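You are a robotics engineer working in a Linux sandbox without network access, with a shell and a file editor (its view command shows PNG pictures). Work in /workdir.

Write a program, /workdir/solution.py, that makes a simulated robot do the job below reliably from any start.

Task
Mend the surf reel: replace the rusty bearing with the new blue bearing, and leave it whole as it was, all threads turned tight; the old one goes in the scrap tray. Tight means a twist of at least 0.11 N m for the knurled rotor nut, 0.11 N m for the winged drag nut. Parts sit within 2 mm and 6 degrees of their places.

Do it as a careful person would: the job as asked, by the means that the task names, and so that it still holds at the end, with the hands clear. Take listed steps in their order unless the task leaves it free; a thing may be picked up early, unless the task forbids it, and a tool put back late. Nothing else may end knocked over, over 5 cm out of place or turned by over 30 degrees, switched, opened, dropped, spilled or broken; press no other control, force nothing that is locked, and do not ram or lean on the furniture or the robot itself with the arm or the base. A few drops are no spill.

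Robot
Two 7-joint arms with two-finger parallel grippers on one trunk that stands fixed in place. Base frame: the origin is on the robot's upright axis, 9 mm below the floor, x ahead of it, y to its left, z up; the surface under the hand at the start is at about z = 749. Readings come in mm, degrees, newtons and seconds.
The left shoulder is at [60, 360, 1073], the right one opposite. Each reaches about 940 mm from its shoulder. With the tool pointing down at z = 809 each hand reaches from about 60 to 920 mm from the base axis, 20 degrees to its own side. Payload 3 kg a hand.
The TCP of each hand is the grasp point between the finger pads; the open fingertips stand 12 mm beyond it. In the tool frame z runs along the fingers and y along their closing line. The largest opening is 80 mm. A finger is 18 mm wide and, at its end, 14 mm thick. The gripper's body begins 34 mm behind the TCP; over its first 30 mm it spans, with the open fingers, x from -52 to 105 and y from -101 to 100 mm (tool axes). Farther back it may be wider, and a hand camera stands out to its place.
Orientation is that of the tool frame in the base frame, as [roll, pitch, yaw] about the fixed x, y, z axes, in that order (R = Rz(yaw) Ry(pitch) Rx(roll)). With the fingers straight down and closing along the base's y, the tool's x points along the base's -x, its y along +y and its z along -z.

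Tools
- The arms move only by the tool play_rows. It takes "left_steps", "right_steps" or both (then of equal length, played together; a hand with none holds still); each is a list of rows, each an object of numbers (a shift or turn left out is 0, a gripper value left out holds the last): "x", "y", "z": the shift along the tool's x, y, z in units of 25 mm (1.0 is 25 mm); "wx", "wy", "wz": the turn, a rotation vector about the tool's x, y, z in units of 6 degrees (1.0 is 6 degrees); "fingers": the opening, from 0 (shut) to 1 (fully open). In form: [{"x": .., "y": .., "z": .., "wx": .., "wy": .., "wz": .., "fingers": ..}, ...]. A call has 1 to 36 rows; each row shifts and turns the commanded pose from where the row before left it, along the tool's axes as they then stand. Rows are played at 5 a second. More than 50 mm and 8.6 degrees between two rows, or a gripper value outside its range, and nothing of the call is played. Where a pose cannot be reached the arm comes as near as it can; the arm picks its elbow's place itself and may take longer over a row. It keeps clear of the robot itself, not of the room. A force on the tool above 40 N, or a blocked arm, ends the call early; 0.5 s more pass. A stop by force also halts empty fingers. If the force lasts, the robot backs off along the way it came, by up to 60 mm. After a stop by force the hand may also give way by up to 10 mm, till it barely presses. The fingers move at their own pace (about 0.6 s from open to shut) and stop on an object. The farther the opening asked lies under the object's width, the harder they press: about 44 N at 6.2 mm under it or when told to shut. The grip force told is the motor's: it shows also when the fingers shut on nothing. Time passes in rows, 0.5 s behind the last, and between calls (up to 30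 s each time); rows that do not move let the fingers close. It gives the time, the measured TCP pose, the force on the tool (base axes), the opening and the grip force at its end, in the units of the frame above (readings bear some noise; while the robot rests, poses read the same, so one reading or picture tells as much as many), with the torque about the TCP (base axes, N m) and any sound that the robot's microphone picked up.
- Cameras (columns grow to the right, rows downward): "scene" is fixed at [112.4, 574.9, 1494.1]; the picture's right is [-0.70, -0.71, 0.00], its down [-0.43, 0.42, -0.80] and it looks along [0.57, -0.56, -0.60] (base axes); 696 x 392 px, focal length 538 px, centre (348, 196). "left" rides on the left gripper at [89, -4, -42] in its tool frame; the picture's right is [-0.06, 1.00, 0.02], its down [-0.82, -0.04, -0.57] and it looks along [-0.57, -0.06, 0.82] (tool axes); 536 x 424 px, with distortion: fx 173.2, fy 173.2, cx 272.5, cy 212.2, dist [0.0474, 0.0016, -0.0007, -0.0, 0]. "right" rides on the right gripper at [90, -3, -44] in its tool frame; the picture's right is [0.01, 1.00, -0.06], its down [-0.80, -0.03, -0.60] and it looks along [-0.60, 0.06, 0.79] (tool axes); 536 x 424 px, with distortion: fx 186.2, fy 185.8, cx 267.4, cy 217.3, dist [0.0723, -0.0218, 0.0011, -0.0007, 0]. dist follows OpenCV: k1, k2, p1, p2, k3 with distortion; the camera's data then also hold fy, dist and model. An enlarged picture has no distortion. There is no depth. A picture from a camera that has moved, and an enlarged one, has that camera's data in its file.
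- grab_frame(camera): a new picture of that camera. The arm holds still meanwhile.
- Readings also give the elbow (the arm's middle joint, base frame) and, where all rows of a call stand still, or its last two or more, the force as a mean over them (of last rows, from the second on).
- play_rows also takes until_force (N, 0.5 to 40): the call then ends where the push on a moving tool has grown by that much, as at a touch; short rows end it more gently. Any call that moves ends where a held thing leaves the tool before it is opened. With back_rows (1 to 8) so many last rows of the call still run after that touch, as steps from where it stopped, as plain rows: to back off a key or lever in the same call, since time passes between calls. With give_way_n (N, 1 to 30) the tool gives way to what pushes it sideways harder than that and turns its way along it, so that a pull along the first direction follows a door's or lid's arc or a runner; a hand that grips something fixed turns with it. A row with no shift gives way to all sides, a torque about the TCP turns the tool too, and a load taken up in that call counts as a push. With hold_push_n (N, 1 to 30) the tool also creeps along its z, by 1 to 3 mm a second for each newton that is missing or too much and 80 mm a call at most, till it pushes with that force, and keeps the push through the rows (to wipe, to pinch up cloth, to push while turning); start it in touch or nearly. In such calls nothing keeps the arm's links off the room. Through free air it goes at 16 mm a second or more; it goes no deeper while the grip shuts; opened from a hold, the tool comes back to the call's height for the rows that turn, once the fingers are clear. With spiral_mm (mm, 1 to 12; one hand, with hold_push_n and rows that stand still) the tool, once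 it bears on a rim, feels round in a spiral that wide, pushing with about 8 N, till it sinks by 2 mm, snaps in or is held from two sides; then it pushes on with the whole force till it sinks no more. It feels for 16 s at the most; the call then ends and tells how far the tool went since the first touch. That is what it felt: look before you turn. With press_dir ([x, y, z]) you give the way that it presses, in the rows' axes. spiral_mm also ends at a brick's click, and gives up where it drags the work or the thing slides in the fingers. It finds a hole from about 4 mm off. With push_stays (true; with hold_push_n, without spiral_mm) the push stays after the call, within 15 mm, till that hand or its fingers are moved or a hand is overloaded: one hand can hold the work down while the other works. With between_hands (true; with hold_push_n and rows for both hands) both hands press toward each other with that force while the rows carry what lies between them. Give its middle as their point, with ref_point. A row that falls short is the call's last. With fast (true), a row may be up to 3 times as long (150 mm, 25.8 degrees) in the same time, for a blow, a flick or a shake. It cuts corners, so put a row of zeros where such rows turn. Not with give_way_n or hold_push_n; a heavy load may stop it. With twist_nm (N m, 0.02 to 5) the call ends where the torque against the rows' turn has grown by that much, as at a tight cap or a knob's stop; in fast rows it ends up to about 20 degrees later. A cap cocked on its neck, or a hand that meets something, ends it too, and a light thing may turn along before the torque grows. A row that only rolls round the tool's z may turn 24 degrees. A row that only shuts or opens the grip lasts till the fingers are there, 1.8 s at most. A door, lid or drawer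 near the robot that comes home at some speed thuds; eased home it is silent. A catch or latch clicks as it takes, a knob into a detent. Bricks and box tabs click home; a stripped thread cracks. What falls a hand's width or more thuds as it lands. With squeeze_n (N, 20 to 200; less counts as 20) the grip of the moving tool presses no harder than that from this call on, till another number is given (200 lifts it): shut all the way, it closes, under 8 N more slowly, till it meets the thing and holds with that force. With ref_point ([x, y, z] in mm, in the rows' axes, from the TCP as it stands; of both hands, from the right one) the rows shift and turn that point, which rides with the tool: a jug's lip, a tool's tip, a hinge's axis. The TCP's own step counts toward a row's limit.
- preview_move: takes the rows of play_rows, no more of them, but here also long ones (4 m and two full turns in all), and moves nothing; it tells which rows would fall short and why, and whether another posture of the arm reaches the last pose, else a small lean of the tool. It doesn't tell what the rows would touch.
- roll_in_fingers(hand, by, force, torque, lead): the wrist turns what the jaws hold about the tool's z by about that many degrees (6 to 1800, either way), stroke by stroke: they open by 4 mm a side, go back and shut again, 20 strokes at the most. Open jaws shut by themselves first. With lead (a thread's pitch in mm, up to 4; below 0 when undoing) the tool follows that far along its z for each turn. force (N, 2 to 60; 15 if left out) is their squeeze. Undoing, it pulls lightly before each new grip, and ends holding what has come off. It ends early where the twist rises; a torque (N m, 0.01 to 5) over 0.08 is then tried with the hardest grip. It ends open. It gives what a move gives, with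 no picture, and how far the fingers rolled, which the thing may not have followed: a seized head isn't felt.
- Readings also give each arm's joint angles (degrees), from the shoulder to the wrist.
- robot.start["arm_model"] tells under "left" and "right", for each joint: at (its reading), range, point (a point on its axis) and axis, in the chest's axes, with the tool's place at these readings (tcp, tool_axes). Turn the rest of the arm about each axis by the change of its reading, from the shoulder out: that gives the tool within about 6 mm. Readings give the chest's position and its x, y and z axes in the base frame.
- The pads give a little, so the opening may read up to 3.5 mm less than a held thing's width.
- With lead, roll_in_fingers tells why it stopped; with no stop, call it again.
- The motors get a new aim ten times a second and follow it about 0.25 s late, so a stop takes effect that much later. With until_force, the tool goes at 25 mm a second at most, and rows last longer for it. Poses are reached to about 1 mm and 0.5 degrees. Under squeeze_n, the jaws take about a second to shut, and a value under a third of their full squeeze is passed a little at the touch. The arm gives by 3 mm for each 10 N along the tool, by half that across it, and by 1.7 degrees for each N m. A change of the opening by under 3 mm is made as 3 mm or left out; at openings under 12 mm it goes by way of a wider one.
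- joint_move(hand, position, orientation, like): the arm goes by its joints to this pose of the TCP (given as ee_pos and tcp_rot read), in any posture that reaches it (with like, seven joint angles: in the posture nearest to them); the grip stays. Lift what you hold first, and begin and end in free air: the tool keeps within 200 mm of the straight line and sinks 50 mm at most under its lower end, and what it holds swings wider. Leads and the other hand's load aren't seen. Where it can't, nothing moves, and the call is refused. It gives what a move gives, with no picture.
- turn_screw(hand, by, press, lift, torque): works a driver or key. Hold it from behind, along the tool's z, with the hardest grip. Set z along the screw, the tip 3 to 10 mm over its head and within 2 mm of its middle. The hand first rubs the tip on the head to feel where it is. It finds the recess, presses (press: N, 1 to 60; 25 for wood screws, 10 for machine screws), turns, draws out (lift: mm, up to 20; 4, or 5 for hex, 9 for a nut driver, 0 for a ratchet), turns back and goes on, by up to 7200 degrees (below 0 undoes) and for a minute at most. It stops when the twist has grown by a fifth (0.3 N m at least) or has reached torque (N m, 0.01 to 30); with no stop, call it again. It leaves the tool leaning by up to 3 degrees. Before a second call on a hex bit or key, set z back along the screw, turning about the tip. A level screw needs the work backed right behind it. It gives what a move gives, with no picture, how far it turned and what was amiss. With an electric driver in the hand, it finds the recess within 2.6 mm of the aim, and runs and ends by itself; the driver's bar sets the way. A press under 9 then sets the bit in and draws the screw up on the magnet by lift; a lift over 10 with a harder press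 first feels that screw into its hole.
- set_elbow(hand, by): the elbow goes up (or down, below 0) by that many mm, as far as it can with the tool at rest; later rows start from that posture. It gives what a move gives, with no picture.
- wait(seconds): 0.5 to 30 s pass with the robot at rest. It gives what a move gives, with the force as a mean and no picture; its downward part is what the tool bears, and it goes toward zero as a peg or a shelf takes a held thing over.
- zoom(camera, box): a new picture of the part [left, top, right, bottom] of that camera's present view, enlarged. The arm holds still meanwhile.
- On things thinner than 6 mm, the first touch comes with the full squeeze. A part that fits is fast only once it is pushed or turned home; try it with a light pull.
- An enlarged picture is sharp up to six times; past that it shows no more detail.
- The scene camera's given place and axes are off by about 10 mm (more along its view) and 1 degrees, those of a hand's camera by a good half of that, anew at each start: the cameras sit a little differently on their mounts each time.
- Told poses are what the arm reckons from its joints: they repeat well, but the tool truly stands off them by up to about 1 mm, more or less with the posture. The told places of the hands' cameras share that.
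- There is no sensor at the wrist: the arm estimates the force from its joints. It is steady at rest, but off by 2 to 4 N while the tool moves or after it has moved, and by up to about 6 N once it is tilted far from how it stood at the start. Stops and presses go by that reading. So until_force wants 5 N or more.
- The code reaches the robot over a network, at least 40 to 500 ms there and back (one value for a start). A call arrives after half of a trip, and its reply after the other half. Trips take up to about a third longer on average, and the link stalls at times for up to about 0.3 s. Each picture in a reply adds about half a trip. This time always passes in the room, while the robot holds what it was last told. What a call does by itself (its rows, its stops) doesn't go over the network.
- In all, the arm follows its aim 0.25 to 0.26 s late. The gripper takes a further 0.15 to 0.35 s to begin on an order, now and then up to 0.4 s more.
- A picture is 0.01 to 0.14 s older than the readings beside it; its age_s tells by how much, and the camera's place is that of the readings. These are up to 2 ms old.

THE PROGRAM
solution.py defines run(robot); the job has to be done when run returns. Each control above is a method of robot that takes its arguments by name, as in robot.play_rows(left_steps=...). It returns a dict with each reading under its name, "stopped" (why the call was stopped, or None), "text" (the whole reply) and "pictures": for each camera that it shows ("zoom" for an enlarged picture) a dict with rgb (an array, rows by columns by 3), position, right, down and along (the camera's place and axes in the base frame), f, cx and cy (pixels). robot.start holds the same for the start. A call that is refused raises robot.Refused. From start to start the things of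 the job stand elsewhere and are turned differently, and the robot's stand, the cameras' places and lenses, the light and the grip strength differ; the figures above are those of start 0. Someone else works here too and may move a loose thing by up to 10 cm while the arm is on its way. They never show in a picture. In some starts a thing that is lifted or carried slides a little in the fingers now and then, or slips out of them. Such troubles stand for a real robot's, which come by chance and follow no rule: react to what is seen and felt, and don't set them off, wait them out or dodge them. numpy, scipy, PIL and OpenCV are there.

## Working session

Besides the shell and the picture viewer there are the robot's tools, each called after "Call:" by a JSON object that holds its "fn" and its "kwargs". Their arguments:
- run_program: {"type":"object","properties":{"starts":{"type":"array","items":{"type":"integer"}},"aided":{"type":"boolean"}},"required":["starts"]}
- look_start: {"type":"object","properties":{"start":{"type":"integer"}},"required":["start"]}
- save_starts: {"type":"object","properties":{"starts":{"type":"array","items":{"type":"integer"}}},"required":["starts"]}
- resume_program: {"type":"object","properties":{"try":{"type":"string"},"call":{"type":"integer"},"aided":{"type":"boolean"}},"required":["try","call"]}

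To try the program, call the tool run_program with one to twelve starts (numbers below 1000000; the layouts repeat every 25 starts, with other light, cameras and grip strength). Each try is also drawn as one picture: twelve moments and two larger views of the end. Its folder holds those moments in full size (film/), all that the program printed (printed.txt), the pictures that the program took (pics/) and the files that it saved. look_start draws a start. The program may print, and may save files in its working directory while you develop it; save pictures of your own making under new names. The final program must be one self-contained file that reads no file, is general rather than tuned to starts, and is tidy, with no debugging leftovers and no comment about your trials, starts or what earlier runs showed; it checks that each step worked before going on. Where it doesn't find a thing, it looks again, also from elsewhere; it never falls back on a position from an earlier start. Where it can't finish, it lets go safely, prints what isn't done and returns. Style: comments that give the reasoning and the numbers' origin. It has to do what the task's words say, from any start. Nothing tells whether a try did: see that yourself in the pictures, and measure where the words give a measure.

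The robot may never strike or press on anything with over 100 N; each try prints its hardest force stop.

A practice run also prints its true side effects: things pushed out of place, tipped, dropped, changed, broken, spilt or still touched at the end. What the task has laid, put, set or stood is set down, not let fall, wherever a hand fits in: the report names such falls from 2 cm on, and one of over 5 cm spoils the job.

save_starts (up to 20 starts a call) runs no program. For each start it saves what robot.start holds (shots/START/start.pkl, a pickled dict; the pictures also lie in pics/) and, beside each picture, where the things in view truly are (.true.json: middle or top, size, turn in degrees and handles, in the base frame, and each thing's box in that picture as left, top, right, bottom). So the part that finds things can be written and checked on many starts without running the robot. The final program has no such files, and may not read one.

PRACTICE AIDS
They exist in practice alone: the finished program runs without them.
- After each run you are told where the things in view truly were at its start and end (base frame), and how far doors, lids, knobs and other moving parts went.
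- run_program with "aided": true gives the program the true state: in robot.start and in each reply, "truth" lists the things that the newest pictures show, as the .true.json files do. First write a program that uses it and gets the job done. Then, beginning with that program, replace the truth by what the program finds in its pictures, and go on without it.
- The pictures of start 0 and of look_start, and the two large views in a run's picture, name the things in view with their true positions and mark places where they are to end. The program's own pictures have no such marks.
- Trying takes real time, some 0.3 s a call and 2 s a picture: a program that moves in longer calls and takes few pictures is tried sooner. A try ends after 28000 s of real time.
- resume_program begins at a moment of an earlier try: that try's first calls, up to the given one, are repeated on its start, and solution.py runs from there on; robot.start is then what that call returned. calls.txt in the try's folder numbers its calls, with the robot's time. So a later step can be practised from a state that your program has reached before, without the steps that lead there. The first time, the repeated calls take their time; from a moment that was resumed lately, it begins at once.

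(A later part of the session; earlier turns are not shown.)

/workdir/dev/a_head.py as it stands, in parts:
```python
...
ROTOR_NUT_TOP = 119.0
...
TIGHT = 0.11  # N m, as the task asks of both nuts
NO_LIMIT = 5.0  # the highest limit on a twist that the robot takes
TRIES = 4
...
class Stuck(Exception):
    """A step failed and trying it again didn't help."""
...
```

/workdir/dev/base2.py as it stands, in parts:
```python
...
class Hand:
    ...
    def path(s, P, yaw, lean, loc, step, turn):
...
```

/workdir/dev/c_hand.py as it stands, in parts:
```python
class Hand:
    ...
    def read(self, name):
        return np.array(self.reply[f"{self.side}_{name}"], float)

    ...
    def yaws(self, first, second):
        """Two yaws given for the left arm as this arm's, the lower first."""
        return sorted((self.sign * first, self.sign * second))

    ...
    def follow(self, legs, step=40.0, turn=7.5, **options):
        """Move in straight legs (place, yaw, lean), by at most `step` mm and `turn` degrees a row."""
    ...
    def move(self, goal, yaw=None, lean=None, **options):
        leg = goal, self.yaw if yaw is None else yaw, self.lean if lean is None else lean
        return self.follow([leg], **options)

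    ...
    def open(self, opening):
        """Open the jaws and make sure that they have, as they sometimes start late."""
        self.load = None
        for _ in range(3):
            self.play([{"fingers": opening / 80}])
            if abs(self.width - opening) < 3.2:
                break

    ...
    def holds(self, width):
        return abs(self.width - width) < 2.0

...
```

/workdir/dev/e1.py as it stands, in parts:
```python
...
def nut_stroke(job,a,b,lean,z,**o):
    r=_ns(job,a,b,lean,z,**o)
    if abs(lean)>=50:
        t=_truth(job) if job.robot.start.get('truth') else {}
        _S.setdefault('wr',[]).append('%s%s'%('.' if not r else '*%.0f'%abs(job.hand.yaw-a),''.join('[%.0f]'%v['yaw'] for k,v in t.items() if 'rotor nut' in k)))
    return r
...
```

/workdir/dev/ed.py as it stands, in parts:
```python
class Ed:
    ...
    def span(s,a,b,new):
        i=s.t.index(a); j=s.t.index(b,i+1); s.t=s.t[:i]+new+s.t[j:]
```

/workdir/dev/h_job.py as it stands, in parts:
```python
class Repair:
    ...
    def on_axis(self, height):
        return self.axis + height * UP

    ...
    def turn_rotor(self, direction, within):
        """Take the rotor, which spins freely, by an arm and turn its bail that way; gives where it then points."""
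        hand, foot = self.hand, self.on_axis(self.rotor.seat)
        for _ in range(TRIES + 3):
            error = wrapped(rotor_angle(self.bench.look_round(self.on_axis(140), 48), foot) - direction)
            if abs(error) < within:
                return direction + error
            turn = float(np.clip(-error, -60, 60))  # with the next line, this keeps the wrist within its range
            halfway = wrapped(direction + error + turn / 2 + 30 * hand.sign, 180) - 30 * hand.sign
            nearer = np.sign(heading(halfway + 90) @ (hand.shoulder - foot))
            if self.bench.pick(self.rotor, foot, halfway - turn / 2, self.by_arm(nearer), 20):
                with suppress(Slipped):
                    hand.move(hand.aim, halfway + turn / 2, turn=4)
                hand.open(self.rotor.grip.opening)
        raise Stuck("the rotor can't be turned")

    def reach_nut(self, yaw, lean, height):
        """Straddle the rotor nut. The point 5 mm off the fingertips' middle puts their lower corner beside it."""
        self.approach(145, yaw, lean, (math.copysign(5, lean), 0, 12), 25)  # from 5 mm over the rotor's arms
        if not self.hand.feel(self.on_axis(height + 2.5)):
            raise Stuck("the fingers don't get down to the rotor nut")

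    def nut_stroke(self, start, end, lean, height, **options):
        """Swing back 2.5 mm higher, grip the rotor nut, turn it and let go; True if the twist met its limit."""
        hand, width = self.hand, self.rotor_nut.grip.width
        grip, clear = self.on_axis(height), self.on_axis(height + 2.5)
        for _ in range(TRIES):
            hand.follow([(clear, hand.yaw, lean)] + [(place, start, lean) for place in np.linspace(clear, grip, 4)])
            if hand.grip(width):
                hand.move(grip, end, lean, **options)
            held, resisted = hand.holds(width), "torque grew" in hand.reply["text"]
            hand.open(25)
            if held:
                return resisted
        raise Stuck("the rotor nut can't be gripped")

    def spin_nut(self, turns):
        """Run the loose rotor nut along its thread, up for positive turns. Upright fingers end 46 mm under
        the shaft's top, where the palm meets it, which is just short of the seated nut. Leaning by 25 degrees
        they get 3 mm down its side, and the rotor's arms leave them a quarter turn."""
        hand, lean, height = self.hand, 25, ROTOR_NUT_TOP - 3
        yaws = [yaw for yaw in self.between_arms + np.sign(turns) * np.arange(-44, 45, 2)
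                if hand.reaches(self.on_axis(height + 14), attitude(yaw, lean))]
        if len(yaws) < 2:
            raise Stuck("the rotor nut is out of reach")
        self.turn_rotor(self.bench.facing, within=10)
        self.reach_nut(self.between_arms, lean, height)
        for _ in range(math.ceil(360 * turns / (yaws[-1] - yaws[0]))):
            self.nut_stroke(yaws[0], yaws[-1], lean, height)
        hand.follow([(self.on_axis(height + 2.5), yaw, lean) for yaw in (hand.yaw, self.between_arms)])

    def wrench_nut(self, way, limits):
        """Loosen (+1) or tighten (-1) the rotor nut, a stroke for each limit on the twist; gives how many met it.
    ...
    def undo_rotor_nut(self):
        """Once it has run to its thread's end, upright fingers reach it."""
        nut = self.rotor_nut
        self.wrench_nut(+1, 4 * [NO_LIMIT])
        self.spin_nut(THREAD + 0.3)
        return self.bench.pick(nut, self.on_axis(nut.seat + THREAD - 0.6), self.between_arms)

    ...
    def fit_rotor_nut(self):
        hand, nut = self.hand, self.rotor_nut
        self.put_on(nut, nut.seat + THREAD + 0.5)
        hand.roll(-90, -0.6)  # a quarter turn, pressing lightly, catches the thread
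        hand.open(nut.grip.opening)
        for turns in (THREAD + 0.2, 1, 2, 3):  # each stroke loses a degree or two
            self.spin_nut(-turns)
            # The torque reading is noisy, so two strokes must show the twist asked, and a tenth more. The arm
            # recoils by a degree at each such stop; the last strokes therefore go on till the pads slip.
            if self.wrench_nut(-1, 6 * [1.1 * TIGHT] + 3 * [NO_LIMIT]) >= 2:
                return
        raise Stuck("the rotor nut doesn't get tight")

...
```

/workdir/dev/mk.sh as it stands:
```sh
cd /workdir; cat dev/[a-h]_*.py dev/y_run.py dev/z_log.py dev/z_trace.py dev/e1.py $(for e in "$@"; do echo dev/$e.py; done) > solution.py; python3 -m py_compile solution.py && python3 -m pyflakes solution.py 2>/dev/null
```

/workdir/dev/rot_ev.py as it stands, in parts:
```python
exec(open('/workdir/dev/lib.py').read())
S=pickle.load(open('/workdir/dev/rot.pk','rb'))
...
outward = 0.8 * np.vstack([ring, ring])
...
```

```bash
cd /workdir; grep -h wrench runs/082*/printed.txt | cut -c1-80; grep -n "def wrench_nut" -A22 dev/old/v4/h_job.py; grep -n "def fit_rotor_nut" -A16 dev/old/v4/h_job.py
```

```text
wrench . . yaw -116 [ 12.  57.  24.  70. -74.  79. -57.]
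wrench *1 *1 *0 *8 *1 *1 . . yaw -160 [  -9.   46.   34.   97. -106.   44.  -66.
wrench . . yaw -128 [ 24.  32.  17. 111. -69.  67. -42.]
wrench . *16 *8 *1 *7 *1 . . yaw -170 [ -11.   29.   44.  127. -113.   46.  -49.
wrench . . yaw -126 [ 36.  36.   5. 103. -62.  65. -46.]
wrench *1 *4 *0 *0 *1 *3 . . yaw -174 [ -15.   39.   50.  122. -118.   50.  -54.
wrench . . yaw 162 [  -2.   43.   29.  101. -105.   43.  -61.]
wrench *10 *0 *0 *5 *5 *3 . . yaw 120 [ 22.  50.  12.  80. -66.  70. -55.]
wrench . . yaw -126 [ 36.  42.   4.  95. -61.  66. -49.]
wrench *1 *2 *3 *1 . *0 . . yaw -170 [   7.   35.   27.  113. -107.   43.  -53.]
wrench . . yaw -113 [  6.  59.  33.  73. -79.  83. -53.]
wrench . *9 *3 *15 *2 *1 . . yaw -158 [  -9.   46.   34.   99. -107.   46.  -63.
wrench . . yaw -131 [ 27.  33.  19. 110. -69.  68. -42.]
wrench *8 *5 *1 *6 *1 *1 . . yaw -175 [  11.   25.   25.  126. -111.   39.  -45.
wrench . . yaw -136 [ 39.  30.  12. 113. -66.  65. -41.]
wrench *1 . *1 *3 *16 . . . yaw -180 [  -9.   33.   52.  130. -117.   51.  -49.]
wrench . . yaw -132 [ 36.  40.   8.  97. -64.  65. -50.]
wrench *1 *1 *5 *1 *1 *4 . . yaw -176 [   3.   35.   34.  115. -111.   43.  -54.
wrench . . yaw 166 [ 14.  43.  12.  95. -97.  33. -63.]
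wrench . . yaw -130 [ 40.  29.   5. 117. -64.  62. -40.]
wrench *1 *6 *2 *0 . *4 . . yaw -175 [ -14.   31.   52.  133. -117.   52.  -45.]
193:    def wrench_nut(self, strokes):
194-        """Loosen or tighten the rotor nut by strokes (from, to, limit on the twist); gives how many met their
195-        limit. On 3 mm of knurl the pads may slip at about the twist asked. Leaning by 50 degrees they bear on
196-        all of it, but then they fit in only from the rotor's open side, opposite the bail. So the bail is first
197-        turned 60 degrees across the forearm: nearer to its line the wrist locks, and farther is out of reach."""
198-        hand, lean, height = self.hand, -50, ROTOR_NUT_TOP - 7
199-        middle = self.turn_rotor(hand.outward(self.axis) + 60 * hand.sign, within=6) - 180 * hand.sign
200-        self.reach_nut(middle, lean, height)
201-        return sum(self.nut_stroke(middle + start, middle + end, lean, height, turn=abs(end - start) / 6,
202-                                   twist_nm=limit) for start, end, limit in strokes)
203-
204-    # ----- Taking apart -----
205-
206-    def take_off(self, part, loosen=None):
207-        """Take the part off the reel and stand it on the table. `loosen` frees and grips one that can't just be
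208-        picked up. If it slips near the shaft it may have slid back down, so the fingers try there again."""
209-        hand, slipped = self.hand, False
210-        self.bench.survey()
211-        for _ in range(TRIES):
212-            try:
213-                if loosen() if loosen else self.bench.pick(part, self.on_axis(part.seat), self.yaw_on_reel(part)):
214-                    if self.lift_off(part):
215-                        return self.bench.set_down(part, hand)
355:    def fit_rotor_nut(self):
356-        hand, nut = self.hand, self.rotor_nut
357-        self.put_on(nut, nut.seat + THREAD + 0.5)
358-        hand.roll(-90, -0.6)
359-        hand.open(nut.grip.opening)
360-        # The torque reading is noisy and drifts with the pose, so the proofs are short and two must stop the hand.
361-        # The arm recoils by a degree at each stop; the last strokes therefore go on till the pads slip.
362-        proofs = [(start, start - 16, 1.1 * TIGHT) for start in (22, 8, -6)]
363-        for turns in (THREAD + 0.2, 1, 2, 3):  # each stroke loses a degree or two
364-            self.spin_nut(-turns)
365-            if self.wrench_nut(2 * proofs + 2 * [(22, -22, NO_LIMIT)]) >= 2:
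366-                return
367-        raise Stuck("the rotor nut doesn't get tight")
368-
369-    def fit_drag_nut(self):
370-        hand, nut = self.hand, self.drag_nut
371-        self.put_on(nut, nut.seat + THREAD)
```

```bash
cd /workdir; python3 - <<'E'
import sys; sys.path.insert(0,'/workdir/dev'); from ed import Ed
with Ed('h_job.py') as e:
    e.span('    def nut_stroke(','    def spin_nut(','''    def nut_stroke(self, start, end, lean, height, **options):
        """Swing back 2.5 mm higher, grip the rotor nut, turn it and let go.
        Gives whether the fingers stayed on it, and whether the twist met its limit."""
        hand, width = self.hand, self.rotor_nut.grip.width
        grip, clear = self.on_axis(height), self.on_axis(height + 2.5)
        for yaw in np.linspace(start, (start + end) / 2, TRIES):  # less far back, should the rotor be in the way
            hand.follow([(clear, hand.yaw, lean)] + [(place, yaw, lean) for place in np.linspace(clear, grip, 4)],
                        until_force=20)
            if hand.grip(width):
                hand.move(grip, end, lean, **options)
                outcome = hand.holds(width), "torque grew" in hand.reply["text"]
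                hand.open(25)
                return outcome
            hand.open(25)
        raise Stuck("the rotor nut can't be gripped")

''')
    e('''            self.nut_stroke(yaws[0], yaws[-1], lean, height)
''','''            stayed_on, _ = self.nut_stroke(yaws[0], yaws[-1], lean, height)
            if not stayed_on:  # they ride up off a nut that no longer turns
                break
''')
    e.span('        On 3 mm of knurl the pads','    # ----- Taking apart','''        On 3 mm of knurl a weak grip slips before the nut is tight. Leaning by 55 degrees the pads bear on all
        of it, and they bite once in every 30 degrees. So leaning, they fit in only opposite the bail, which is first
        turned 60 degrees across the forearm: nearer to its line the wrist locks, and farther is out of reach."""
        hand, lean, height = self.hand, -55, ROTOR_NUT_TOP - 7
        middle = self.turn_rotor(hand.outward(self.axis) + 60 * hand.sign, within=8) - 180 * hand.sign
        self.reach_nut(middle, lean, height)
        met = sum(self.nut_stroke(middle - 15 * way, middle + 15 * way, lean, height,
                                  turn=7.5 if limit == NO_LIMIT else 4, twist_nm=limit)[1] for limit in limits)
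        hand.move(self.on_axis(height + 2.5), middle + 8 * way, lean)  # off the rotor's arm before the hand rises
        return met

''')
    e('''        """Take the rotor, which spins freely, by an arm and turn its bail that way; gives where it then points."""''',
      '''        """Take the rotor by an arm and turn its bail that way; gives where it then points.
        It spins freely, but may bind at first, so the grip is a light one that slides rather than forces it."""''')
    e('self.wrench_nut(+1, 4 * [NO_LIMIT])','self.wrench_nut(+1, 3 * [NO_LIMIT])')
    e('so two strokes must show','so three strokes must show')
    e('6 * [1.1 * TIGHT] + 3 * [NO_LIMIT]) >= 2','6 * [1.1 * TIGHT] + 2 * [NO_LIMIT]) >= 3')
s=open('/workdir/dev/e1.py').read().replace("if not r else","if not r[1] else");open('/workdir/dev/e1.py','w').write(s)
E
sed -n '/def nut_stroke/,/Taking apart/p' dev/h_job.py; sh dev/mk.sh
```

```text
    def nut_stroke(self, start, end, lean, height, **options):
        """Swing back 2.5 mm higher, grip the rotor nut, turn it and let go.
        Gives whether the fingers stayed on it, and whether the twist met its limit."""
        hand, width = self.hand, self.rotor_nut.grip.width
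        grip, clear = self.on_axis(height), self.on_axis(height + 2.5)
        for yaw in np.linspace(start, (start + end) / 2, TRIES):  # less far back, should the rotor be in the way
            hand.follow([(clear, hand.yaw, lean)] + [(place, yaw, lean) for place in np.linspace(clear, grip, 4)],
                        until_force=20)
            if hand.grip(width):
                hand.move(grip, end, lean, **options)
                outcome = hand.holds(width), "torque grew" in hand.reply["text"]
                hand.open(25)
                return outcome
            hand.open(25)
        raise Stuck("the rotor nut can't be gripped")

    def spin_nut(self, turns):
        """Run the loose rotor nut along its thread, up for positive turns. Upright fingers end 46 mm under
        the shaft's top, where the palm meets it, which is just short of the seated nut. Leaning by 25 degrees
        they get 3 mm down its side, and the rotor's arms leave them a quarter turn."""
        hand, lean, height = self.hand, 25, ROTOR_NUT_TOP - 3
        yaws = [yaw for yaw in self.between_arms + np.sign(turns) * np.arange(-44, 45, 2)
                if hand.reaches(self.on_axis(height + 14), attitude(yaw, lean))]
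        if len(yaws) < 2:
            raise Stuck("the rotor nut is out of reach")
        self.turn_rotor(self.bench.facing, within=10)
        self.reach_nut(self.between_arms, lean, height)
        for _ in range(math.ceil(360 * turns / (yaws[-1] - yaws[0]))):
            stayed_on, _ = self.nut_stroke(yaws[0], yaws[-1], lean, height)
            if not stayed_on:  # they ride up off a nut that no longer turns
                break
        hand.follow([(self.on_axis(height + 2.5), yaw, lean) for yaw in (hand.yaw, self.between_arms)])

    def wrench_nut(self, way, limits):
        """Loosen (+1) or tighten (-1) the rotor nut, a stroke for each limit on the twist; gives how many met it.
        On 3 mm of knurl a weak grip slips before the nut is tight. Leaning by 55 degrees the pads bear on all
        of it, and they bite once in every 30 degrees. So leaning, they fit in only opposite the bail, which is first
        turned 60 degrees across the forearm: nearer to its line the wrist locks, and farther is out of reach."""
        hand, lean, height = self.hand, -55, ROTOR_NUT_TOP - 7
        middle = self.turn_rotor(hand.outward(self.axis) + 60 * hand.sign, within=8) - 180 * hand.sign
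        self.reach_nut(middle, lean, height)
        met = sum(self.nut_stroke(middle - 15 * way, middle + 15 * way, lean, height,
                                  turn=7.5 if limit == NO_LIMIT else 4, twist_nm=limit)[1] for limit in limits)
        hand.move(self.on_axis(height + 2.5), middle + 8 * way, lean)  # off the rotor's arm before the hand rises
        return met

    # ----- Taking apart -----
```

Call:
{"fn": "run_program", "kwargs": {"starts": [275,251,252,278,279,255,281,282,283,234,285,286], "aided": true}}

```text
start 275: the program ran to its end; ended at 1953 s after 1016 calls; force stops 0; side effects: none; picture: runs/092_start275/film.png
truly, at the start (base frame, mm): blue bearing middle [453.0, 65.0, 754.0], turned -21.0 degrees; surf reel rotor middle [607.0, 84.0, 861.0], turned -89.0 degrees; surf reel spool middle [599.0, 84.0, 881.0], turned -89.0 degrees; winged drag nut middle [599.0, 84.0, 915.0], turned -89.0 degrees; scrap tray top [666.0, -88.0, 753.0], turned -97.0 degrees; pawl spring middle [619.0, 333.0, 753.0], turned -167.0 degrees; red pawl middle [530.0, 432.0, 753.0], turned -20.0 degrees; red pawl middle [571.0, 435.0, 753.0], turned -19.0 degrees; scrap tray middle [666.0, -88.0, 760.0], turned -97.0 degrees; pawl spring middle [636.0, 432.0, 753.0], turned -160.0 degrees; wooden grip middle [516.0, 518.0, 761.0], turned -71.0 degrees; fly reel spool middle [717.0, 354.0, 769.0], turned -131.0 degrees
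truly, at the end (base frame, mm): surf reel rotor middle [607.0, 84.0, 861.0], turned -89.0 degrees; surf reel spool middle [599.0, 84.0, 881.0], turned -167.0 degrees; winged drag nut middle [599.0, 84.0, 915.0], turned 168.0 degrees; rusty bearing middle [666.0, -88.0, 758.0], turned -95.0 degrees; scrap tray top [666.0, -88.0, 753.0], turned -97.0 degrees; twin grip handle middle [428.0, -635.0, 764.0], turned -101.0 degrees; brass drive gear middle [428.0, -517.0, 754.0], turned -64.0 degrees; pinion gear middle [479.0, -505.0, 756.0], turned -137.0 degrees
axis [599.1  84.  749.5] slack 0.00 1.0 left
!! 370.8 07 nut stopped in row 8 (left hand): the held thing left 
wrench .[-57] .[-25] .[6] yaw -142 [ 38.  27.   1. 118. -78.  55. -42.]
wrench *1[163] *1[165] *1[167] .[160] *1[161] .[160] .[160] .[160] yaw -156 [ -11.   36.   51.  124. -106.   67.  -44.]
The reel is mended.
0:30 1:18 2:175 3:33 4:18 5:35 6:33 7:398 8:48 9:43 10:84 11:75 12:77 13:52 14:56 15:404 16:28 17:42 18:42 19:55 20:171 21:19 22:10

start 251: the program ran to its end; ended at 2163 s after 1043 calls; force stops 0; side effects: none; picture: runs/092_start251/film.png
truly, at the start (base frame, mm): blue bearing middle [498.0, 1.0, 746.0], turned 30.0 degrees; surf reel rotor middle [630.0, 60.0, 852.0], turned -93.0 degrees; surf reel spool middle [621.0, 61.0, 873.0], turned -93.0 degrees; winged drag nut middle [621.0, 61.0, 907.0], turned 178.0 degrees; scrap tray top [599.0, -73.0, 744.0], turned -78.0 degrees; gear cover middle [644.0, -410.0, 759.0], turned -160.0 degrees; scrap tray middle [599.0, -73.0, 751.0], turned -78.0 degrees; gear bridge middle [485.0, -416.0, 777.0], turned -69.0 degrees; surf reel leaflet middle [874.0, -41.0, 873.0], turned -85.0 degrees
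truly, at the end (base frame, mm): surf reel rotor middle [630.0, 60.0, 852.0], turned -93.0 degrees; surf reel spool middle [621.0, 61.0, 873.0], turned -155.0 degrees; winged drag nut middle [621.0, 61.0, 907.0], turned 164.0 degrees; rusty bearing middle [598.0, -74.0, 750.0], turned -99.0 degrees; scrap tray top [599.0, -73.0, 744.0], turned -78.0 degrees; brass drive gear middle [398.0, -544.0, 745.0], turned -80.0 degrees; twin grip handle middle [463.0, -639.0, 755.0], turned -54.0 degrees; pinion gear middle [479.0, -545.0, 748.0], turned -120.0 degrees
axis [621.5  60.7 740.2] slack 0.81 -3.0 left
!! 399.4 07 nut stopped in row 9 (left hand): the held thing left 
wrench .[-64] .[-34] .[-2] yaw -142 [ 45.  32.  -6. 112. -74.  52. -45.]
!! 1617.9 15 nut stopped in row 9 (left hand): the held thing left 
!! 1646.8 15 nut stopped in row 9 (left hand): the held thing left 
wrench *15[156] .[156] .[156] *0[156] .[156] *23[156] .[156] .[156] yaw -158 [  -6.   39.   47.  119. -108.   66.  -46.]
The reel is mended.
0:36 1:21 2:186 3:36 4:24 5:34 6:34 7:442 8:52 9:38 10:97 11:76 12:80 13:53 14:54 15:497 16:30 17:40 18:44 19:57 20:189 21:22 22:13

start 252: the program ran to its end; ended at 2431 s after 1130 calls; force stops 1, the hardest at 40 N; side effects: none; picture: runs/092_start252/film.png
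truly, at the start (base frame, mm): blue bearing middle [625.0, -136.0, 742.0], turned 97.0 degrees; surf reel rotor middle [755.0, -117.0, 849.0], turned -91.0 degrees; surf reel spool middle [746.0, -117.0, 869.0], turned -91.0 degrees; winged drag nut middle [746.0, -117.0, 904.0], turned 61.0 degrees; scrap tray top [743.0, -273.0, 741.0], turned -87.0 degrees
truly, at the end (base frame, mm): blue bearing middle [746.0, -116.0, 830.0], turned -112.0 degrees; surf reel rotor middle [755.0, -117.0, 849.0], turned -91.0 degrees; surf reel spool middle [746.0, -116.0, 869.0], turned -64.0 degrees; winged drag nut middle [746.0, -117.0, 903.0], turned 179.0 degrees; rusty bearing middle [742.0, -273.0, 746.0], turned -56.0 degrees; scrap tray top [743.0, -273.0, 741.0], turned -87.0 degrees
axis [ 746.5 -116.5  737.9] slack 0.18 -1.5 right
!! 400.0 07 nut stopped in row 9 (right hand): the held thing left
wrench .[-79] .[-55] .[-24] yaw 148 [   0.   46.   32.   98. -102.   60.  -54.]
!! 815.6 07 nut stopped in row 14 (right hand): the held thing lef
!! 1295.7 12 bearing stopped in row 2 (right hand): the force on the to
!! 1547.8 15 nut stopped in row 25 (right hand): the held thing lef
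wrench .[-140] *1[-140] *8[-139] *8[-138] *22[-140] *9[-139] .[-140] .[-140] yaw 132 [ 64.  57. -45.  93. -31.  38. -71.]
The reel is mended.
0:37 1:22 2:181 3:36 4:23 5:34 6:37 7:460 8:57 9:43 10:88 11:83 12:200 13:52 14:140 15:521 16:38 17:45 18:53 19:52 20:184 21:27 22:13

start 278: the program ran to its end; ended at 1888 s after 1013 calls; force stops 0; side effects: none; picture: runs/092_start278/film.png
truly, at the start (base frame, mm): blue bearing middle [540.0, 143.0, 739.0], turned 134.0 degrees; surf reel rotor middle [661.0, 46.0, 845.0], turned -95.0 degrees; surf reel spool middle [652.0, 47.0, 866.0], turned -95.0 degrees; winged drag nut middle [652.0, 47.0, 901.0], turned -116.0 degrees; scrap tray top [618.0, -129.0, 737.0], turned -114.0 degrees; red pawl middle [626.0, 371.0, 737.0], turned -20.0 degrees; bronze click wheel middle [617.0, 416.0, 737.0], turned -115.0 degrees; red pawl middle [691.0, 356.0, 737.0], turned -2.0 degrees; pawl spring middle [708.0, 296.0, 737.0], turned 162.0 degrees; scrap tray middle [618.0, -129.0, 744.0], turned -114.0 degrees
truly, at the end (base frame, mm): surf reel rotor middle [661.0, 46.0, 845.0], turned -95.0 degrees; surf reel spool middle [653.0, 47.0, 866.0], turned -53.0 degrees; winged drag nut middle [652.0, 47.0, 900.0], turned 167.0 degrees; rusty bearing middle [616.0, -129.0, 743.0], turned 112.0 degrees; scrap tray top [618.0, -129.0, 737.0], turned -114.0 degrees
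axis [652.2  47.3 734. ] slack 1.04 -5.0 left
!! 333.7 07 nut stopped in row 10 (left hand): the held thing left
wrench .[-91] .[-63] .[-32] yaw -140 [ 28.  39.  13. 103. -80.  62. -46.]
!! 1449.8 15 nut stopped in row 9 (left hand): the held thing left 
wrench *1[130] *15[130] *5[130] *1[130] *27[130] *8[130] .[130] .[130] yaw -158 [   5.   39.   35.  111. -104.   60.  -48.]
The reel is mended.
0:29 1:16 2:145 3:31 4:24 5:31 6:31 7:399 8:47 9:38 10:79 11:68 12:74 13:59 14:52 15:417 16:27 17:48 18:35 19:44 20:160 21:18 22:11

start 279: the program ran to its end; ended at 1972 s after 972 calls; force stops 0; side effects: none; picture: runs/092_start279/film.png
truly, at the start (base frame, mm): blue bearing middle [756.0, 271.0, 737.0], turned 171.0 degrees; surf reel rotor middle [778.0, 163.0, 844.0], turned -83.0 degrees; surf reel spool middle [770.0, 162.0, 864.0], turned -83.0 degrees; winged drag nut middle [770.0, 162.0, 898.0], turned -83.0 degrees; scrap tray top [699.0, -6.0, 736.0], turned -68.0 degrees; scrap tray middle [699.0, -6.0, 743.0], turned -68.0 degrees; gear bridge middle [674.0, -318.0, 769.0], turned -17.0 degrees; red sealed bearing middle [781.0, -370.0, 737.0], turned -68.0 degrees; gear cover middle [879.0, -299.0, 751.0], turned -142.0 degrees
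truly, at the end (base frame, mm): surf reel rotor middle [778.0, 163.0, 844.0], turned -84.0 degrees; surf reel spool middle [770.0, 162.0, 864.0], turned -131.0 degrees; winged drag nut middle [770.0, 162.0, 898.0], turned 179.0 degrees; rusty bearing middle [698.0, -6.0, 741.0], turned -83.0 degrees; scrap tray top [699.0, -6.0, 736.0], turned -68.0 degrees
axis [770.  161.8 732.4] slack 0.10 7.0 left
!! 374.2 07 nut stopped in row 10 (left hand): the held thing left
wrench .[-53] .[-22] .[7] yaw -129 [ 11.  50.  20.  86. -83.  67. -54.]
wrench *1[169] *0[170] .[166] *0[169] *0[171] .[166] .[166] .[166] yaw -149 [   2.   45.   24.   97. -101.   52.  -54.]
The reel is mended.
0:32 1:21 2:175 3:33 4:21 5:31 6:32 7:413 8:51 9:40 10:80 11:74 12:77 13:46 14:51 15:420 16:30 17:40 18:44 19:46 20:175 21:20 22:10

start 255: the program ran to its end; ended at 2124 s after 1007 calls; force stops 0; side effects: none; picture: runs/092_start255/film.png
truly, at the start (base frame, mm): blue bearing middle [551.0, 162.0, 747.0], turned 173.0 degrees; surf reel rotor middle [583.0, 43.0, 853.0], turned -89.0 degrees; surf reel spool middle [575.0, 43.0, 874.0], turned -89.0 degrees; winged drag nut middle [575.0, 43.0, 909.0], turned -164.0 degrees; scrap tray top [549.0, -163.0, 745.0], turned -105.0 degrees; scrap tray middle [549.0, -163.0, 752.0], turned -105.0 degrees; surf reel leaflet middle [847.0, 6.0, 874.0], turned -87.0 degrees; pawl spring middle [640.0, 362.0, 745.0], turned -171.0 degrees; red pawl middle [503.0, 299.0, 745.0], turned 25.0 degrees; fly reel spool middle [735.0, 386.0, 761.0], turned -116.0 degrees; gear cover middle [642.0, -440.0, 760.0], turned -139.0 degrees
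truly, at the end (base frame, mm): surf reel rotor middle [583.0, 43.0, 853.0], turned -89.0 degrees; surf reel spool middle [575.0, 42.0, 874.0], turned -77.0 degrees; winged drag nut middle [575.0, 43.0, 908.0], turned 164.0 degrees; rusty bearing middle [549.0, -163.0, 751.0], turned -51.0 degrees; scrap tray top [549.0, -163.0, 745.0], turned -105.0 degrees; brass drive gear middle [471.0, -566.0, 746.0], turned -98.0 degrees; twin grip handle middle [434.0, -716.0, 756.0], turned -80.0 degrees
axis [575.   43.4 742. ] slack 1.77 1.0 left
wrench .[-59] .[-29] .[0] yaw -145 [ 25.  30.  20. 117. -84.  63. -41.]
wrench *2[177] .[176] *1[176] *1[176] *1[176] *8[176] .[176] .[176] yaw -160 [   3.   31.   40.  124. -104.   61.  -42.]
The reel is mended.
0:34 1:35 2:150 3:39 4:25 5:34 6:34 7:432 8:54 9:41 10:86 11:82 12:80 13:66 14:59 15:456 16:32 17:55 18:44 19:54 20:186 21:23 22:13

start 281: the program ran to its end; ended at 2220 s after 1034 calls; force stops 0; side effects: none; picture: runs/092_start281/film.png
truly, at the start (base frame, mm): blue bearing middle [640.0, 92.0, 745.0], turned 73.0 degrees; surf reel rotor middle [538.0, 3.0, 852.0], turned -92.0 degrees; surf reel spool middle [530.0, 4.0, 872.0], turned -92.0 degrees; winged drag nut middle [530.0, 4.0, 907.0], turned 86.0 degrees; scrap tray top [476.0, -134.0, 743.0], turned -118.0 degrees; pawl spring middle [555.0, 265.0, 744.0], turned -150.0 degrees; red pawl middle [487.0, 296.0, 744.0], turned -14.0 degrees; pawl spring middle [555.0, 370.0, 744.0], turned 169.0 degrees; red pawl middle [479.0, 392.0, 744.0], turned -27.0 degrees; bronze click wheel middle [488.0, 436.0, 743.0], turned -97.0 degrees; gear cover middle [577.0, -469.0, 759.0], turned -142.0 degrees
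truly, at the end (base frame, mm): surf reel rotor middle [538.0, 3.0, 852.0], turned -92.0 degrees; surf reel spool middle [530.0, 3.0, 872.0], turned -155.0 degrees; winged drag nut middle [530.0, 4.0, 906.0], turned 164.0 degrees; rusty bearing middle [474.0, -135.0, 749.0], turned -93.0 degrees; scrap tray top [476.0, -134.0, 743.0], turned -118.0 degrees; brass drive gear middle [388.0, -600.0, 745.0], turned -76.0 degrees; pinion gear middle [452.0, -561.0, 747.0], turned -76.0 degrees; twin grip handle middle [348.0, -705.0, 755.0], turned -48.0 degrees; red sealed bearing middle [483.0, -592.0, 745.0], turned -122.0 degrees; gear bridge middle [403.0, -472.0, 777.0], turned -96.0 degrees
axis [530.5   3.9 740.4] slack 1.36 -1.5 left
wrench .[-63] .[-34] .[-3] yaw -150 [ 21.  31.  31. 119. -87.  68. -39.]
wrench *10[154] *1[157] *5[158] *7[157] *2[159] *4[158] .[154] .[154] yaw -166 [   1.   34.   49.  127. -107.   66.  -42.]
The reel is mended.
0:36 1:35 2:162 3:40 4:30 5:35 6:42 7:458 8:56 9:48 10:89 11:78 12:88 13:59 14:57 15:492 16:33 17:51 18:52 19:53 20:182 21:24 22:12

start 282: the program ran to its end; ended at 1743 s after 919 calls; force stops 0; side effects: surf retainer on the floor; picture: runs/092_start282/film.png
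truly, at the start (base frame, mm): blue bearing middle [614.0, -114.0, 745.0], turned 43.0 degrees; surf reel rotor middle [793.0, -79.0, 851.0], turned -85.0 degrees; surf reel spool middle [785.0, -80.0, 872.0], turned -85.0 degrees; winged drag nut middle [785.0, -80.0, 908.0], turned -112.0 degrees; scrap tray top [705.0, 85.0, 743.0], turned -166.0 degrees
truly, at the end (base frame, mm): blue bearing middle [785.0, -80.0, 833.0], turned 79.0 degrees; bearing retainer middle [230.0, 132.0, 4.0], turned 32.0 degrees; surf reel rotor middle [674.0, -349.0, 767.0], turned -89.0 degrees; clicker gear middle [635.0, -9.0, 742.0], turned -180.0 degrees; red spool shim middle [665.0, -70.0, 742.0], turned -180.0 degrees; surf reel spool middle [655.0, -240.0, 764.0], turned -90.0 degrees; knurled rotor nut middle [584.0, -61.0, 746.0], turned 47.0 degrees; winged drag nut middle [665.0, -151.0, 749.0], turned 0.0 degrees; rusty bearing middle [703.0, 83.0, 749.0], turned -93.0 degrees; scrap tray top [705.0, 85.0, 743.0], turned -166.0 degrees
axis [784.8 -80.6 740.1] slack 2.07 5.0 right
!! 344.1 07 nut stopped in row 9 (right hand): the held thing left
wrench .[-60] .[-29] .[3] yaw 150 [ 28.  48.  -0.  85. -80.  45. -61.]
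!! 1123.3 13 retainer stopped in row 12 (right hand): the held thing lef
Couldn't refit the retainer: the retainer wasn't found.
Not done: refit the retainer; refit the rotor; refit and tighten the rotor nut; turn the rotor back; refit the clicker gear; refit the shim; refit the spool; refit and tighten the drag nut; check the reel; check the scrap tray.
0:32 1:18 2:139 3:33 4:26 5:34 6:34 7:445 8:49 9:38 10:85 11:75 12:84

start 283: the program ran to its end; ended at 2151 s after 1113 calls; force stops 2, the hardest at 40 N; side effects: none; picture: runs/092_start283/film.png
truly, at the start (base frame, mm): blue bearing middle [670.0, 123.0, 746.0], turned -48.0 degrees; surf reel rotor middle [640.0, 13.0, 852.0], turned -89.0 degrees; surf reel spool middle [632.0, 13.0, 873.0], turned -89.0 degrees; winged drag nut middle [632.0, 13.0, 907.0], turned -89.0 degrees; scrap tray top [581.0, -152.0, 744.0], turned -83.0 degrees; scrap tray middle [581.0, -152.0, 751.0], turned -83.0 degrees; red pawl middle [536.0, 300.0, 744.0], turned 27.0 degrees; red pawl middle [575.0, 341.0, 744.0], turned 19.0 degrees
truly, at the end (base frame, mm): surf reel rotor middle [640.0, 13.0, 852.0], turned -89.0 degrees; red spool shim middle [632.0, 13.0, 870.0], turned -44.0 degrees; surf reel spool middle [632.0, 13.0, 873.0], turned -92.0 degrees; knurled rotor nut middle [632.0, 13.0, 853.0], turned 179.0 degrees; winged drag nut middle [632.0, 13.0, 907.0], turned 179.0 degrees; rusty bearing middle [580.0, -153.0, 750.0], turned 142.0 degrees; scrap tray top [581.0, -152.0, 744.0], turned -83.0 degrees; brass drive gear middle [457.0, -572.0, 745.0], turned -122.0 degrees
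axis [631.5  11.8 742. ] slack 0.07 1.0 left
!! 391.6 07 nut stopped in row 7 (left hand): the held thing left 
wrench .[-58] .[-28] .[2] yaw -144 [   1.   52.   52.  103. -100.   84.  -47.]
!! 1255.4 15 nut stopped in row 5 (left hand): the held thing left 
!! 1378.1 15 nut stopped in row 20 (left hand): the held thing left
!! 1502.1 15 nut stopped in row 16 (left hand): the force on the to
wrench *3[-180] *1[180] *6[179] *7[179] *7[179] *2[179] .[179] .[179] yaw -162 [ 21.  34.  20. 111. -98.  52. -47.]
!! 2112.3 20 nut stopped in row 1 (left hand): the force on the too
Couldn't check the reel: a part doesn't sit as it did.
Not done: check the reel; check the scrap tray.
0:32 1:42 2:169 3:32 4:22 5:34 6:34 7:416 8:51 9:42 10:93 11:69 12:83 13:52 14:53 15:571 16:28 17:41 18:43 19:51 20:165

start 234: the program ran to its end; ended at 2198 s after 1082 calls; force stops 0; side effects: none; picture: runs/092_start234/film.png
truly, at the start (base frame, mm): blue bearing middle [695.0, 79.0, 745.0], turned 93.0 degrees; surf reel rotor middle [771.0, -83.0, 851.0], turned -90.0 degrees; surf reel spool middle [762.0, -83.0, 872.0], turned -90.0 degrees; winged drag nut middle [762.0, -83.0, 907.0], turned 22.0 degrees; scrap tray top [767.0, -237.0, 743.0], turned -123.0 degrees; red pawl middle [705.0, 236.0, 743.0], turned 81.0 degrees; red pawl middle [714.0, 284.0, 743.0], turned 3.0 degrees; pawl spring middle [815.0, 155.0, 743.0], turned -169.0 degrees; wooden grip middle [691.0, 356.0, 752.0], turned -104.0 degrees; bronze click wheel middle [791.0, 289.0, 743.0], turned -54.0 degrees
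truly, at the end (base frame, mm): blue bearing middle [763.0, -83.0, 833.0], turned 124.0 degrees; surf reel rotor middle [770.0, -83.0, 851.0], turned -90.0 degrees; surf reel spool middle [762.0, -83.0, 872.0], turned -49.0 degrees; winged drag nut middle [762.0, -83.0, 906.0], turned -180.0 degrees; rusty bearing middle [765.0, -236.0, 749.0], turned -54.0 degrees; scrap tray top [767.0, -237.0, 743.0], turned -123.0 degrees
axis [762.1 -83.5 740.3] slack 1.40 0.5 right
wrench .[-79] .[-55] .[-24] yaw 150 [ 14.  46.  19.  91. -93.  54. -57.]
!! 1577.8 15 nut stopped in row 9 (right hand): the held thing left
!! 1604.4 15 nut stopped in row 9 (right hand): the held thing left
!! 1630.7 15 nut stopped in row 9 (right hand): the held thing left
wrench *2[131] *4[133] *0[133] .[131] *1[131] *1[131] .[131] .[131] yaw 135 [ 10.  54.  31.  82. -91.  73. -56.]
!! 1754.6 16 back stopped in row 10 (right hand): the held thing lef
!! 1787.5 16 back stopped in row 9 (right hand): the held thing left
The reel is mended.
0:35 1:31 2:147 3:33 4:23 5:33 6:33 7:428 8:51 9:42 10:88 11:79 12:80 13:56 14:59 15:513 16:122 17:37 18:39 19:46 20:180 21:26 22:11

start 285: the program ran to its end; ended at 2120 s after 1044 calls; force stops 0; side effects: none; picture: runs/092_start285/film.png
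truly, at the start (base frame, mm): blue bearing middle [420.0, 100.0, 739.0], turned 65.0 degrees; surf reel rotor middle [550.0, 55.0, 846.0], turned -93.0 degrees; surf reel spool middle [542.0, 55.0, 866.0], turned -93.0 degrees; winged drag nut middle [542.0, 55.0, 901.0], turned -9.0 degrees; scrap tray top [491.0, -93.0, 738.0], turned -81.0 degrees; red pawl middle [535.0, 322.0, 738.0], turned 68.0 degrees; red pawl middle [513.0, 393.0, 738.0], turned -7.0 degrees; pawl spring middle [639.0, 375.0, 738.0], turned 165.0 degrees; bronze click wheel middle [489.0, 434.0, 737.0], turned -52.0 degrees; pawl spring middle [644.0, 459.0, 738.0], turned -146.0 degrees; wooden grip middle [517.0, 505.0, 746.0], turned -117.0 degrees; fly reel spool middle [732.0, 368.0, 754.0], turned -158.0 degrees; surf reel leaflet middle [798.0, 55.0, 866.0], turned -79.0 degrees
truly, at the end (base frame, mm): surf reel rotor middle [550.0, 55.0, 846.0], turned -93.0 degrees; surf reel spool middle [542.0, 55.0, 866.0], turned -141.0 degrees; winged drag nut middle [542.0, 55.0, 900.0], turned -16.0 degrees; rusty bearing middle [489.0, -93.0, 743.0], turned 84.0 degrees; scrap tray top [491.0, -93.0, 738.0], turned -81.0 degrees; twin grip handle middle [351.0, -605.0, 749.0], turned -140.0 degrees; pinion gear middle [448.0, -582.0, 741.0], turned -99.0 degrees
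axis [541.8  55.2 733.4] slack 1.39 -3.5 left
!! 380.6 07 nut stopped in row 8 (left hand): the held thing left 
wrench .[-61] .[-30] .[0] yaw -144 [ 37.  26.   8. 123. -80.  59. -38.]
wrench *0[-166] *1[-166] *0[-166] *8[-166] *1[-166] *1[-166] .[-166] .[-166] yaw -162 [  -9.   34.   53.  131. -109.   68.  -40.]
The reel is mended.
0:33 1:20 2:166 3:39 4:23 5:33 6:36 7:426 8:51 9:44 10:84 11:78 12:82 13:62 14:54 15:476 16:31 17:58 18:47 19:51 20:184 21:22 22:11

start 286: the program ran to its end; ended at 2008 s after 1041 calls; force stops 0; side effects: none; picture: runs/092_start286/film.png
truly, at the start (base frame, mm): blue bearing middle [662.0, 402.0, 752.0], turned -20.0 degrees; surf reel rotor middle [794.0, 155.0, 859.0], turned -86.0 degrees; surf reel spool middle [786.0, 154.0, 879.0], turned -86.0 degrees; winged drag nut middle [786.0, 154.0, 915.0], turned 108.0 degrees; scrap tray top [582.0, 244.0, 751.0], turned 108.0 degrees; red pawl middle [695.0, 434.0, 751.0], turned 34.0 degrees; scrap tray middle [582.0, 244.0, 758.0], turned 108.0 degrees; red pawl middle [724.0, 526.0, 751.0], turned -52.0 degrees; pawl spring middle [797.0, 398.0, 751.0], turned -138.0 degrees
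truly, at the end (base frame, mm): surf reel rotor middle [794.0, 154.0, 859.0], turned -85.0 degrees; surf reel spool middle [786.0, 154.0, 879.0], turned -74.0 degrees; winged drag nut middle [786.0, 154.0, 913.0], turned 179.0 degrees; rusty bearing middle [579.0, 244.0, 756.0], turned -81.0 degrees; scrap tray top [582.0, 244.0, 751.0], turned 108.0 degrees
axis [786.4 155.  748.1] slack 1.31 4.5 left
!! 348.4 07 nut stopped in row 9 (left hand): the held thing left 
wrench .[-69] .[-38] .[-9] yaw -128 [  9.  52.  24.  81. -84.  70. -57.]
wrench *1[173] *4[175] *2[177] *5[177] *2[177] *3[178] .[170] .[170] yaw -146 [  3.  46.  24.  92. -97.  55. -59.]
!! 1635.3 16 back stopped in row 8 (left hand): the held thing left 
The reel is mended.
0:30 1:27 2:137 3:34 4:20 5:38 6:35 7:420 8:50 9:43 10:84 11:72 12:83 13:50 14:58 15:430 16:58 17:40 18:42 19:49 20:172 21:20 22:10
```

```bash
cd /workdir; cat > dev/falls.py <<'E'
import glob,re,sys,numpy as np
for f in sorted(glob.glob('/workdir/runs/0[6-9][0-9]_start*/trace.txt')+glob.glob('/workdir/runs/1[0-9][0-9]_start*/trace.txt')):
    L=open(f).read().split('\n');held=None
    if not any('===== 0 ' in l for l in L[:3]): continue
    for i,l in enumerate(L):
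        m=re.match(r'\s+pick (.*?) (-?[\d.]+)( 20)? -> True.*at=\[(.*?)\]',l)
        if m: held=None if m[3] else (m[1],np.array(m[4].split(),float))
        if 'left the tool' in l and held:
            for k in range(i,len(L)):
                m=re.match(r'\s+pick %s -?[\d.]+ -> True.*at=\[(.*?)\]'%held[0],L[k])
                if m: break
            sp=[x for x in L[i:k] if x.strip().startswith('spot')]
            print(f.split('/')[3],held[0].ljust(14),'from',held[1].round(),'found',m and np.array(m[1].split(),float).round(),sp and m and sp[-1].split(')')[0][8:]);held=None
E
python3 dev/falls.py
```

```text
064_start85 blue bearing   from [ 28. 272.   0.] found None []
065_start101 shim           from [-119.  120.   -0.] found [-66.  67.  -0.] (0, 0
065_start104 spool          from [-160.   99.    0.] found [-225.   11.    0.] (180, 0
067_start133 rotor nut      from [-232.  110.   -0.] found None None
067_start133 rotor          from [-130.  190.   -0.] found None None
067_start133 retainer       from [-170. -110.    0.] found None None
068_start158 rusty bearing  from [-181.  190.    0.] found [-166.  142.    0.] (0, 0
068_start158 blue bearing   from [ 38. 111.   0.] found [47. 92. -0.] (90, 0
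073_start161 rotor          from [ 0. -0. 84.] found None []
073_start175 rotor nut      from [  0.   0. 111.] found None []
075_start179 drag nut       from [  0.  -0. 163.] found None None
075_start180 drag nut       from [  0.  -0. 163.] found [ -0.  -0. 163.] []
075_start181 drag nut       from [ -0.  -0. 163.] found None None
075_start183 drag nut       from [ -0.   0. 163.] found [  0.   0. 163.] []
075_start183 drag nut       from [  0.   0. 163.] found [  0.   0. 163.] []
075_start183 drag nut       from [  0.   0. 163.] found None []
077_start181 rotor nut      from [ -0.   0. 111.] found None None
079_start211 rotor          from [-208. -193.    0.] found None None
081_start209 drag nut       from [-120.  -40.   -0.] found None []
082_start225 shim           from [ -1.  -0. 127.] found [-118.  -74.    0.] (0, 0
082_start225 rusty bearing  from [-119. -190.    0.] found [-119. -192.   -0.] (0, 0
082_start227 retainer       from [ 0.  0. 91.] found [-210.   20.    0.] (0, 0
082_start227 clicker gear   from [-249.  -34.    0.] found [-249.  -34.    0.] (0, 0
082_start229 shim           from [-130.   99.    0.] found [-130.   99.    0.] (0, 0
083_start251 rotor nut      from [  0.  -0. 111.] found [-154.   52.    0.] (0, 0
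083_start252 rotor nut      from [ -0.   0. 111.] found [-122.  102.    0.] (0, 0
083_start252 blue bearing   from [-122.  -20.   -0.] found [-76. -22.   0.] (0, 0
083_start252 rotor          from [-140. -289.    0.] found [-168. -409.    5.] (90, -152
083_start253 retainer       from [-189.  180.    0.] found [-41. 188.  -0.] (0, 0
083_start260 retainer       from [ 0. -0. 91.] found [-110.  157.   -0.] (0, 0
083_start260 blue bearing   from [-75.  25.  -0.] found [-82.  29.  -0.] (0, 0
083_start260 rotor nut      from [-179.  -10.    0.] found None None
092_start252 rotor nut      from [ -0.   0. 111.] found [-170.  117.   -0.] (180, 0
092_start252 rotor nut      from [-170.  117.   -0.] found [-243.   75.   -0.] (0, 0
092_start282 retainer       from [-200. -100.    0.] found None None
092_start283 rotor nut      from [-130.  170.    0.] found [-136.  218.    0.] (90, 0
092_start283 rotor nut      from [-172.  160.    0.] found [-226.   -6.    0.] (0, 0
```

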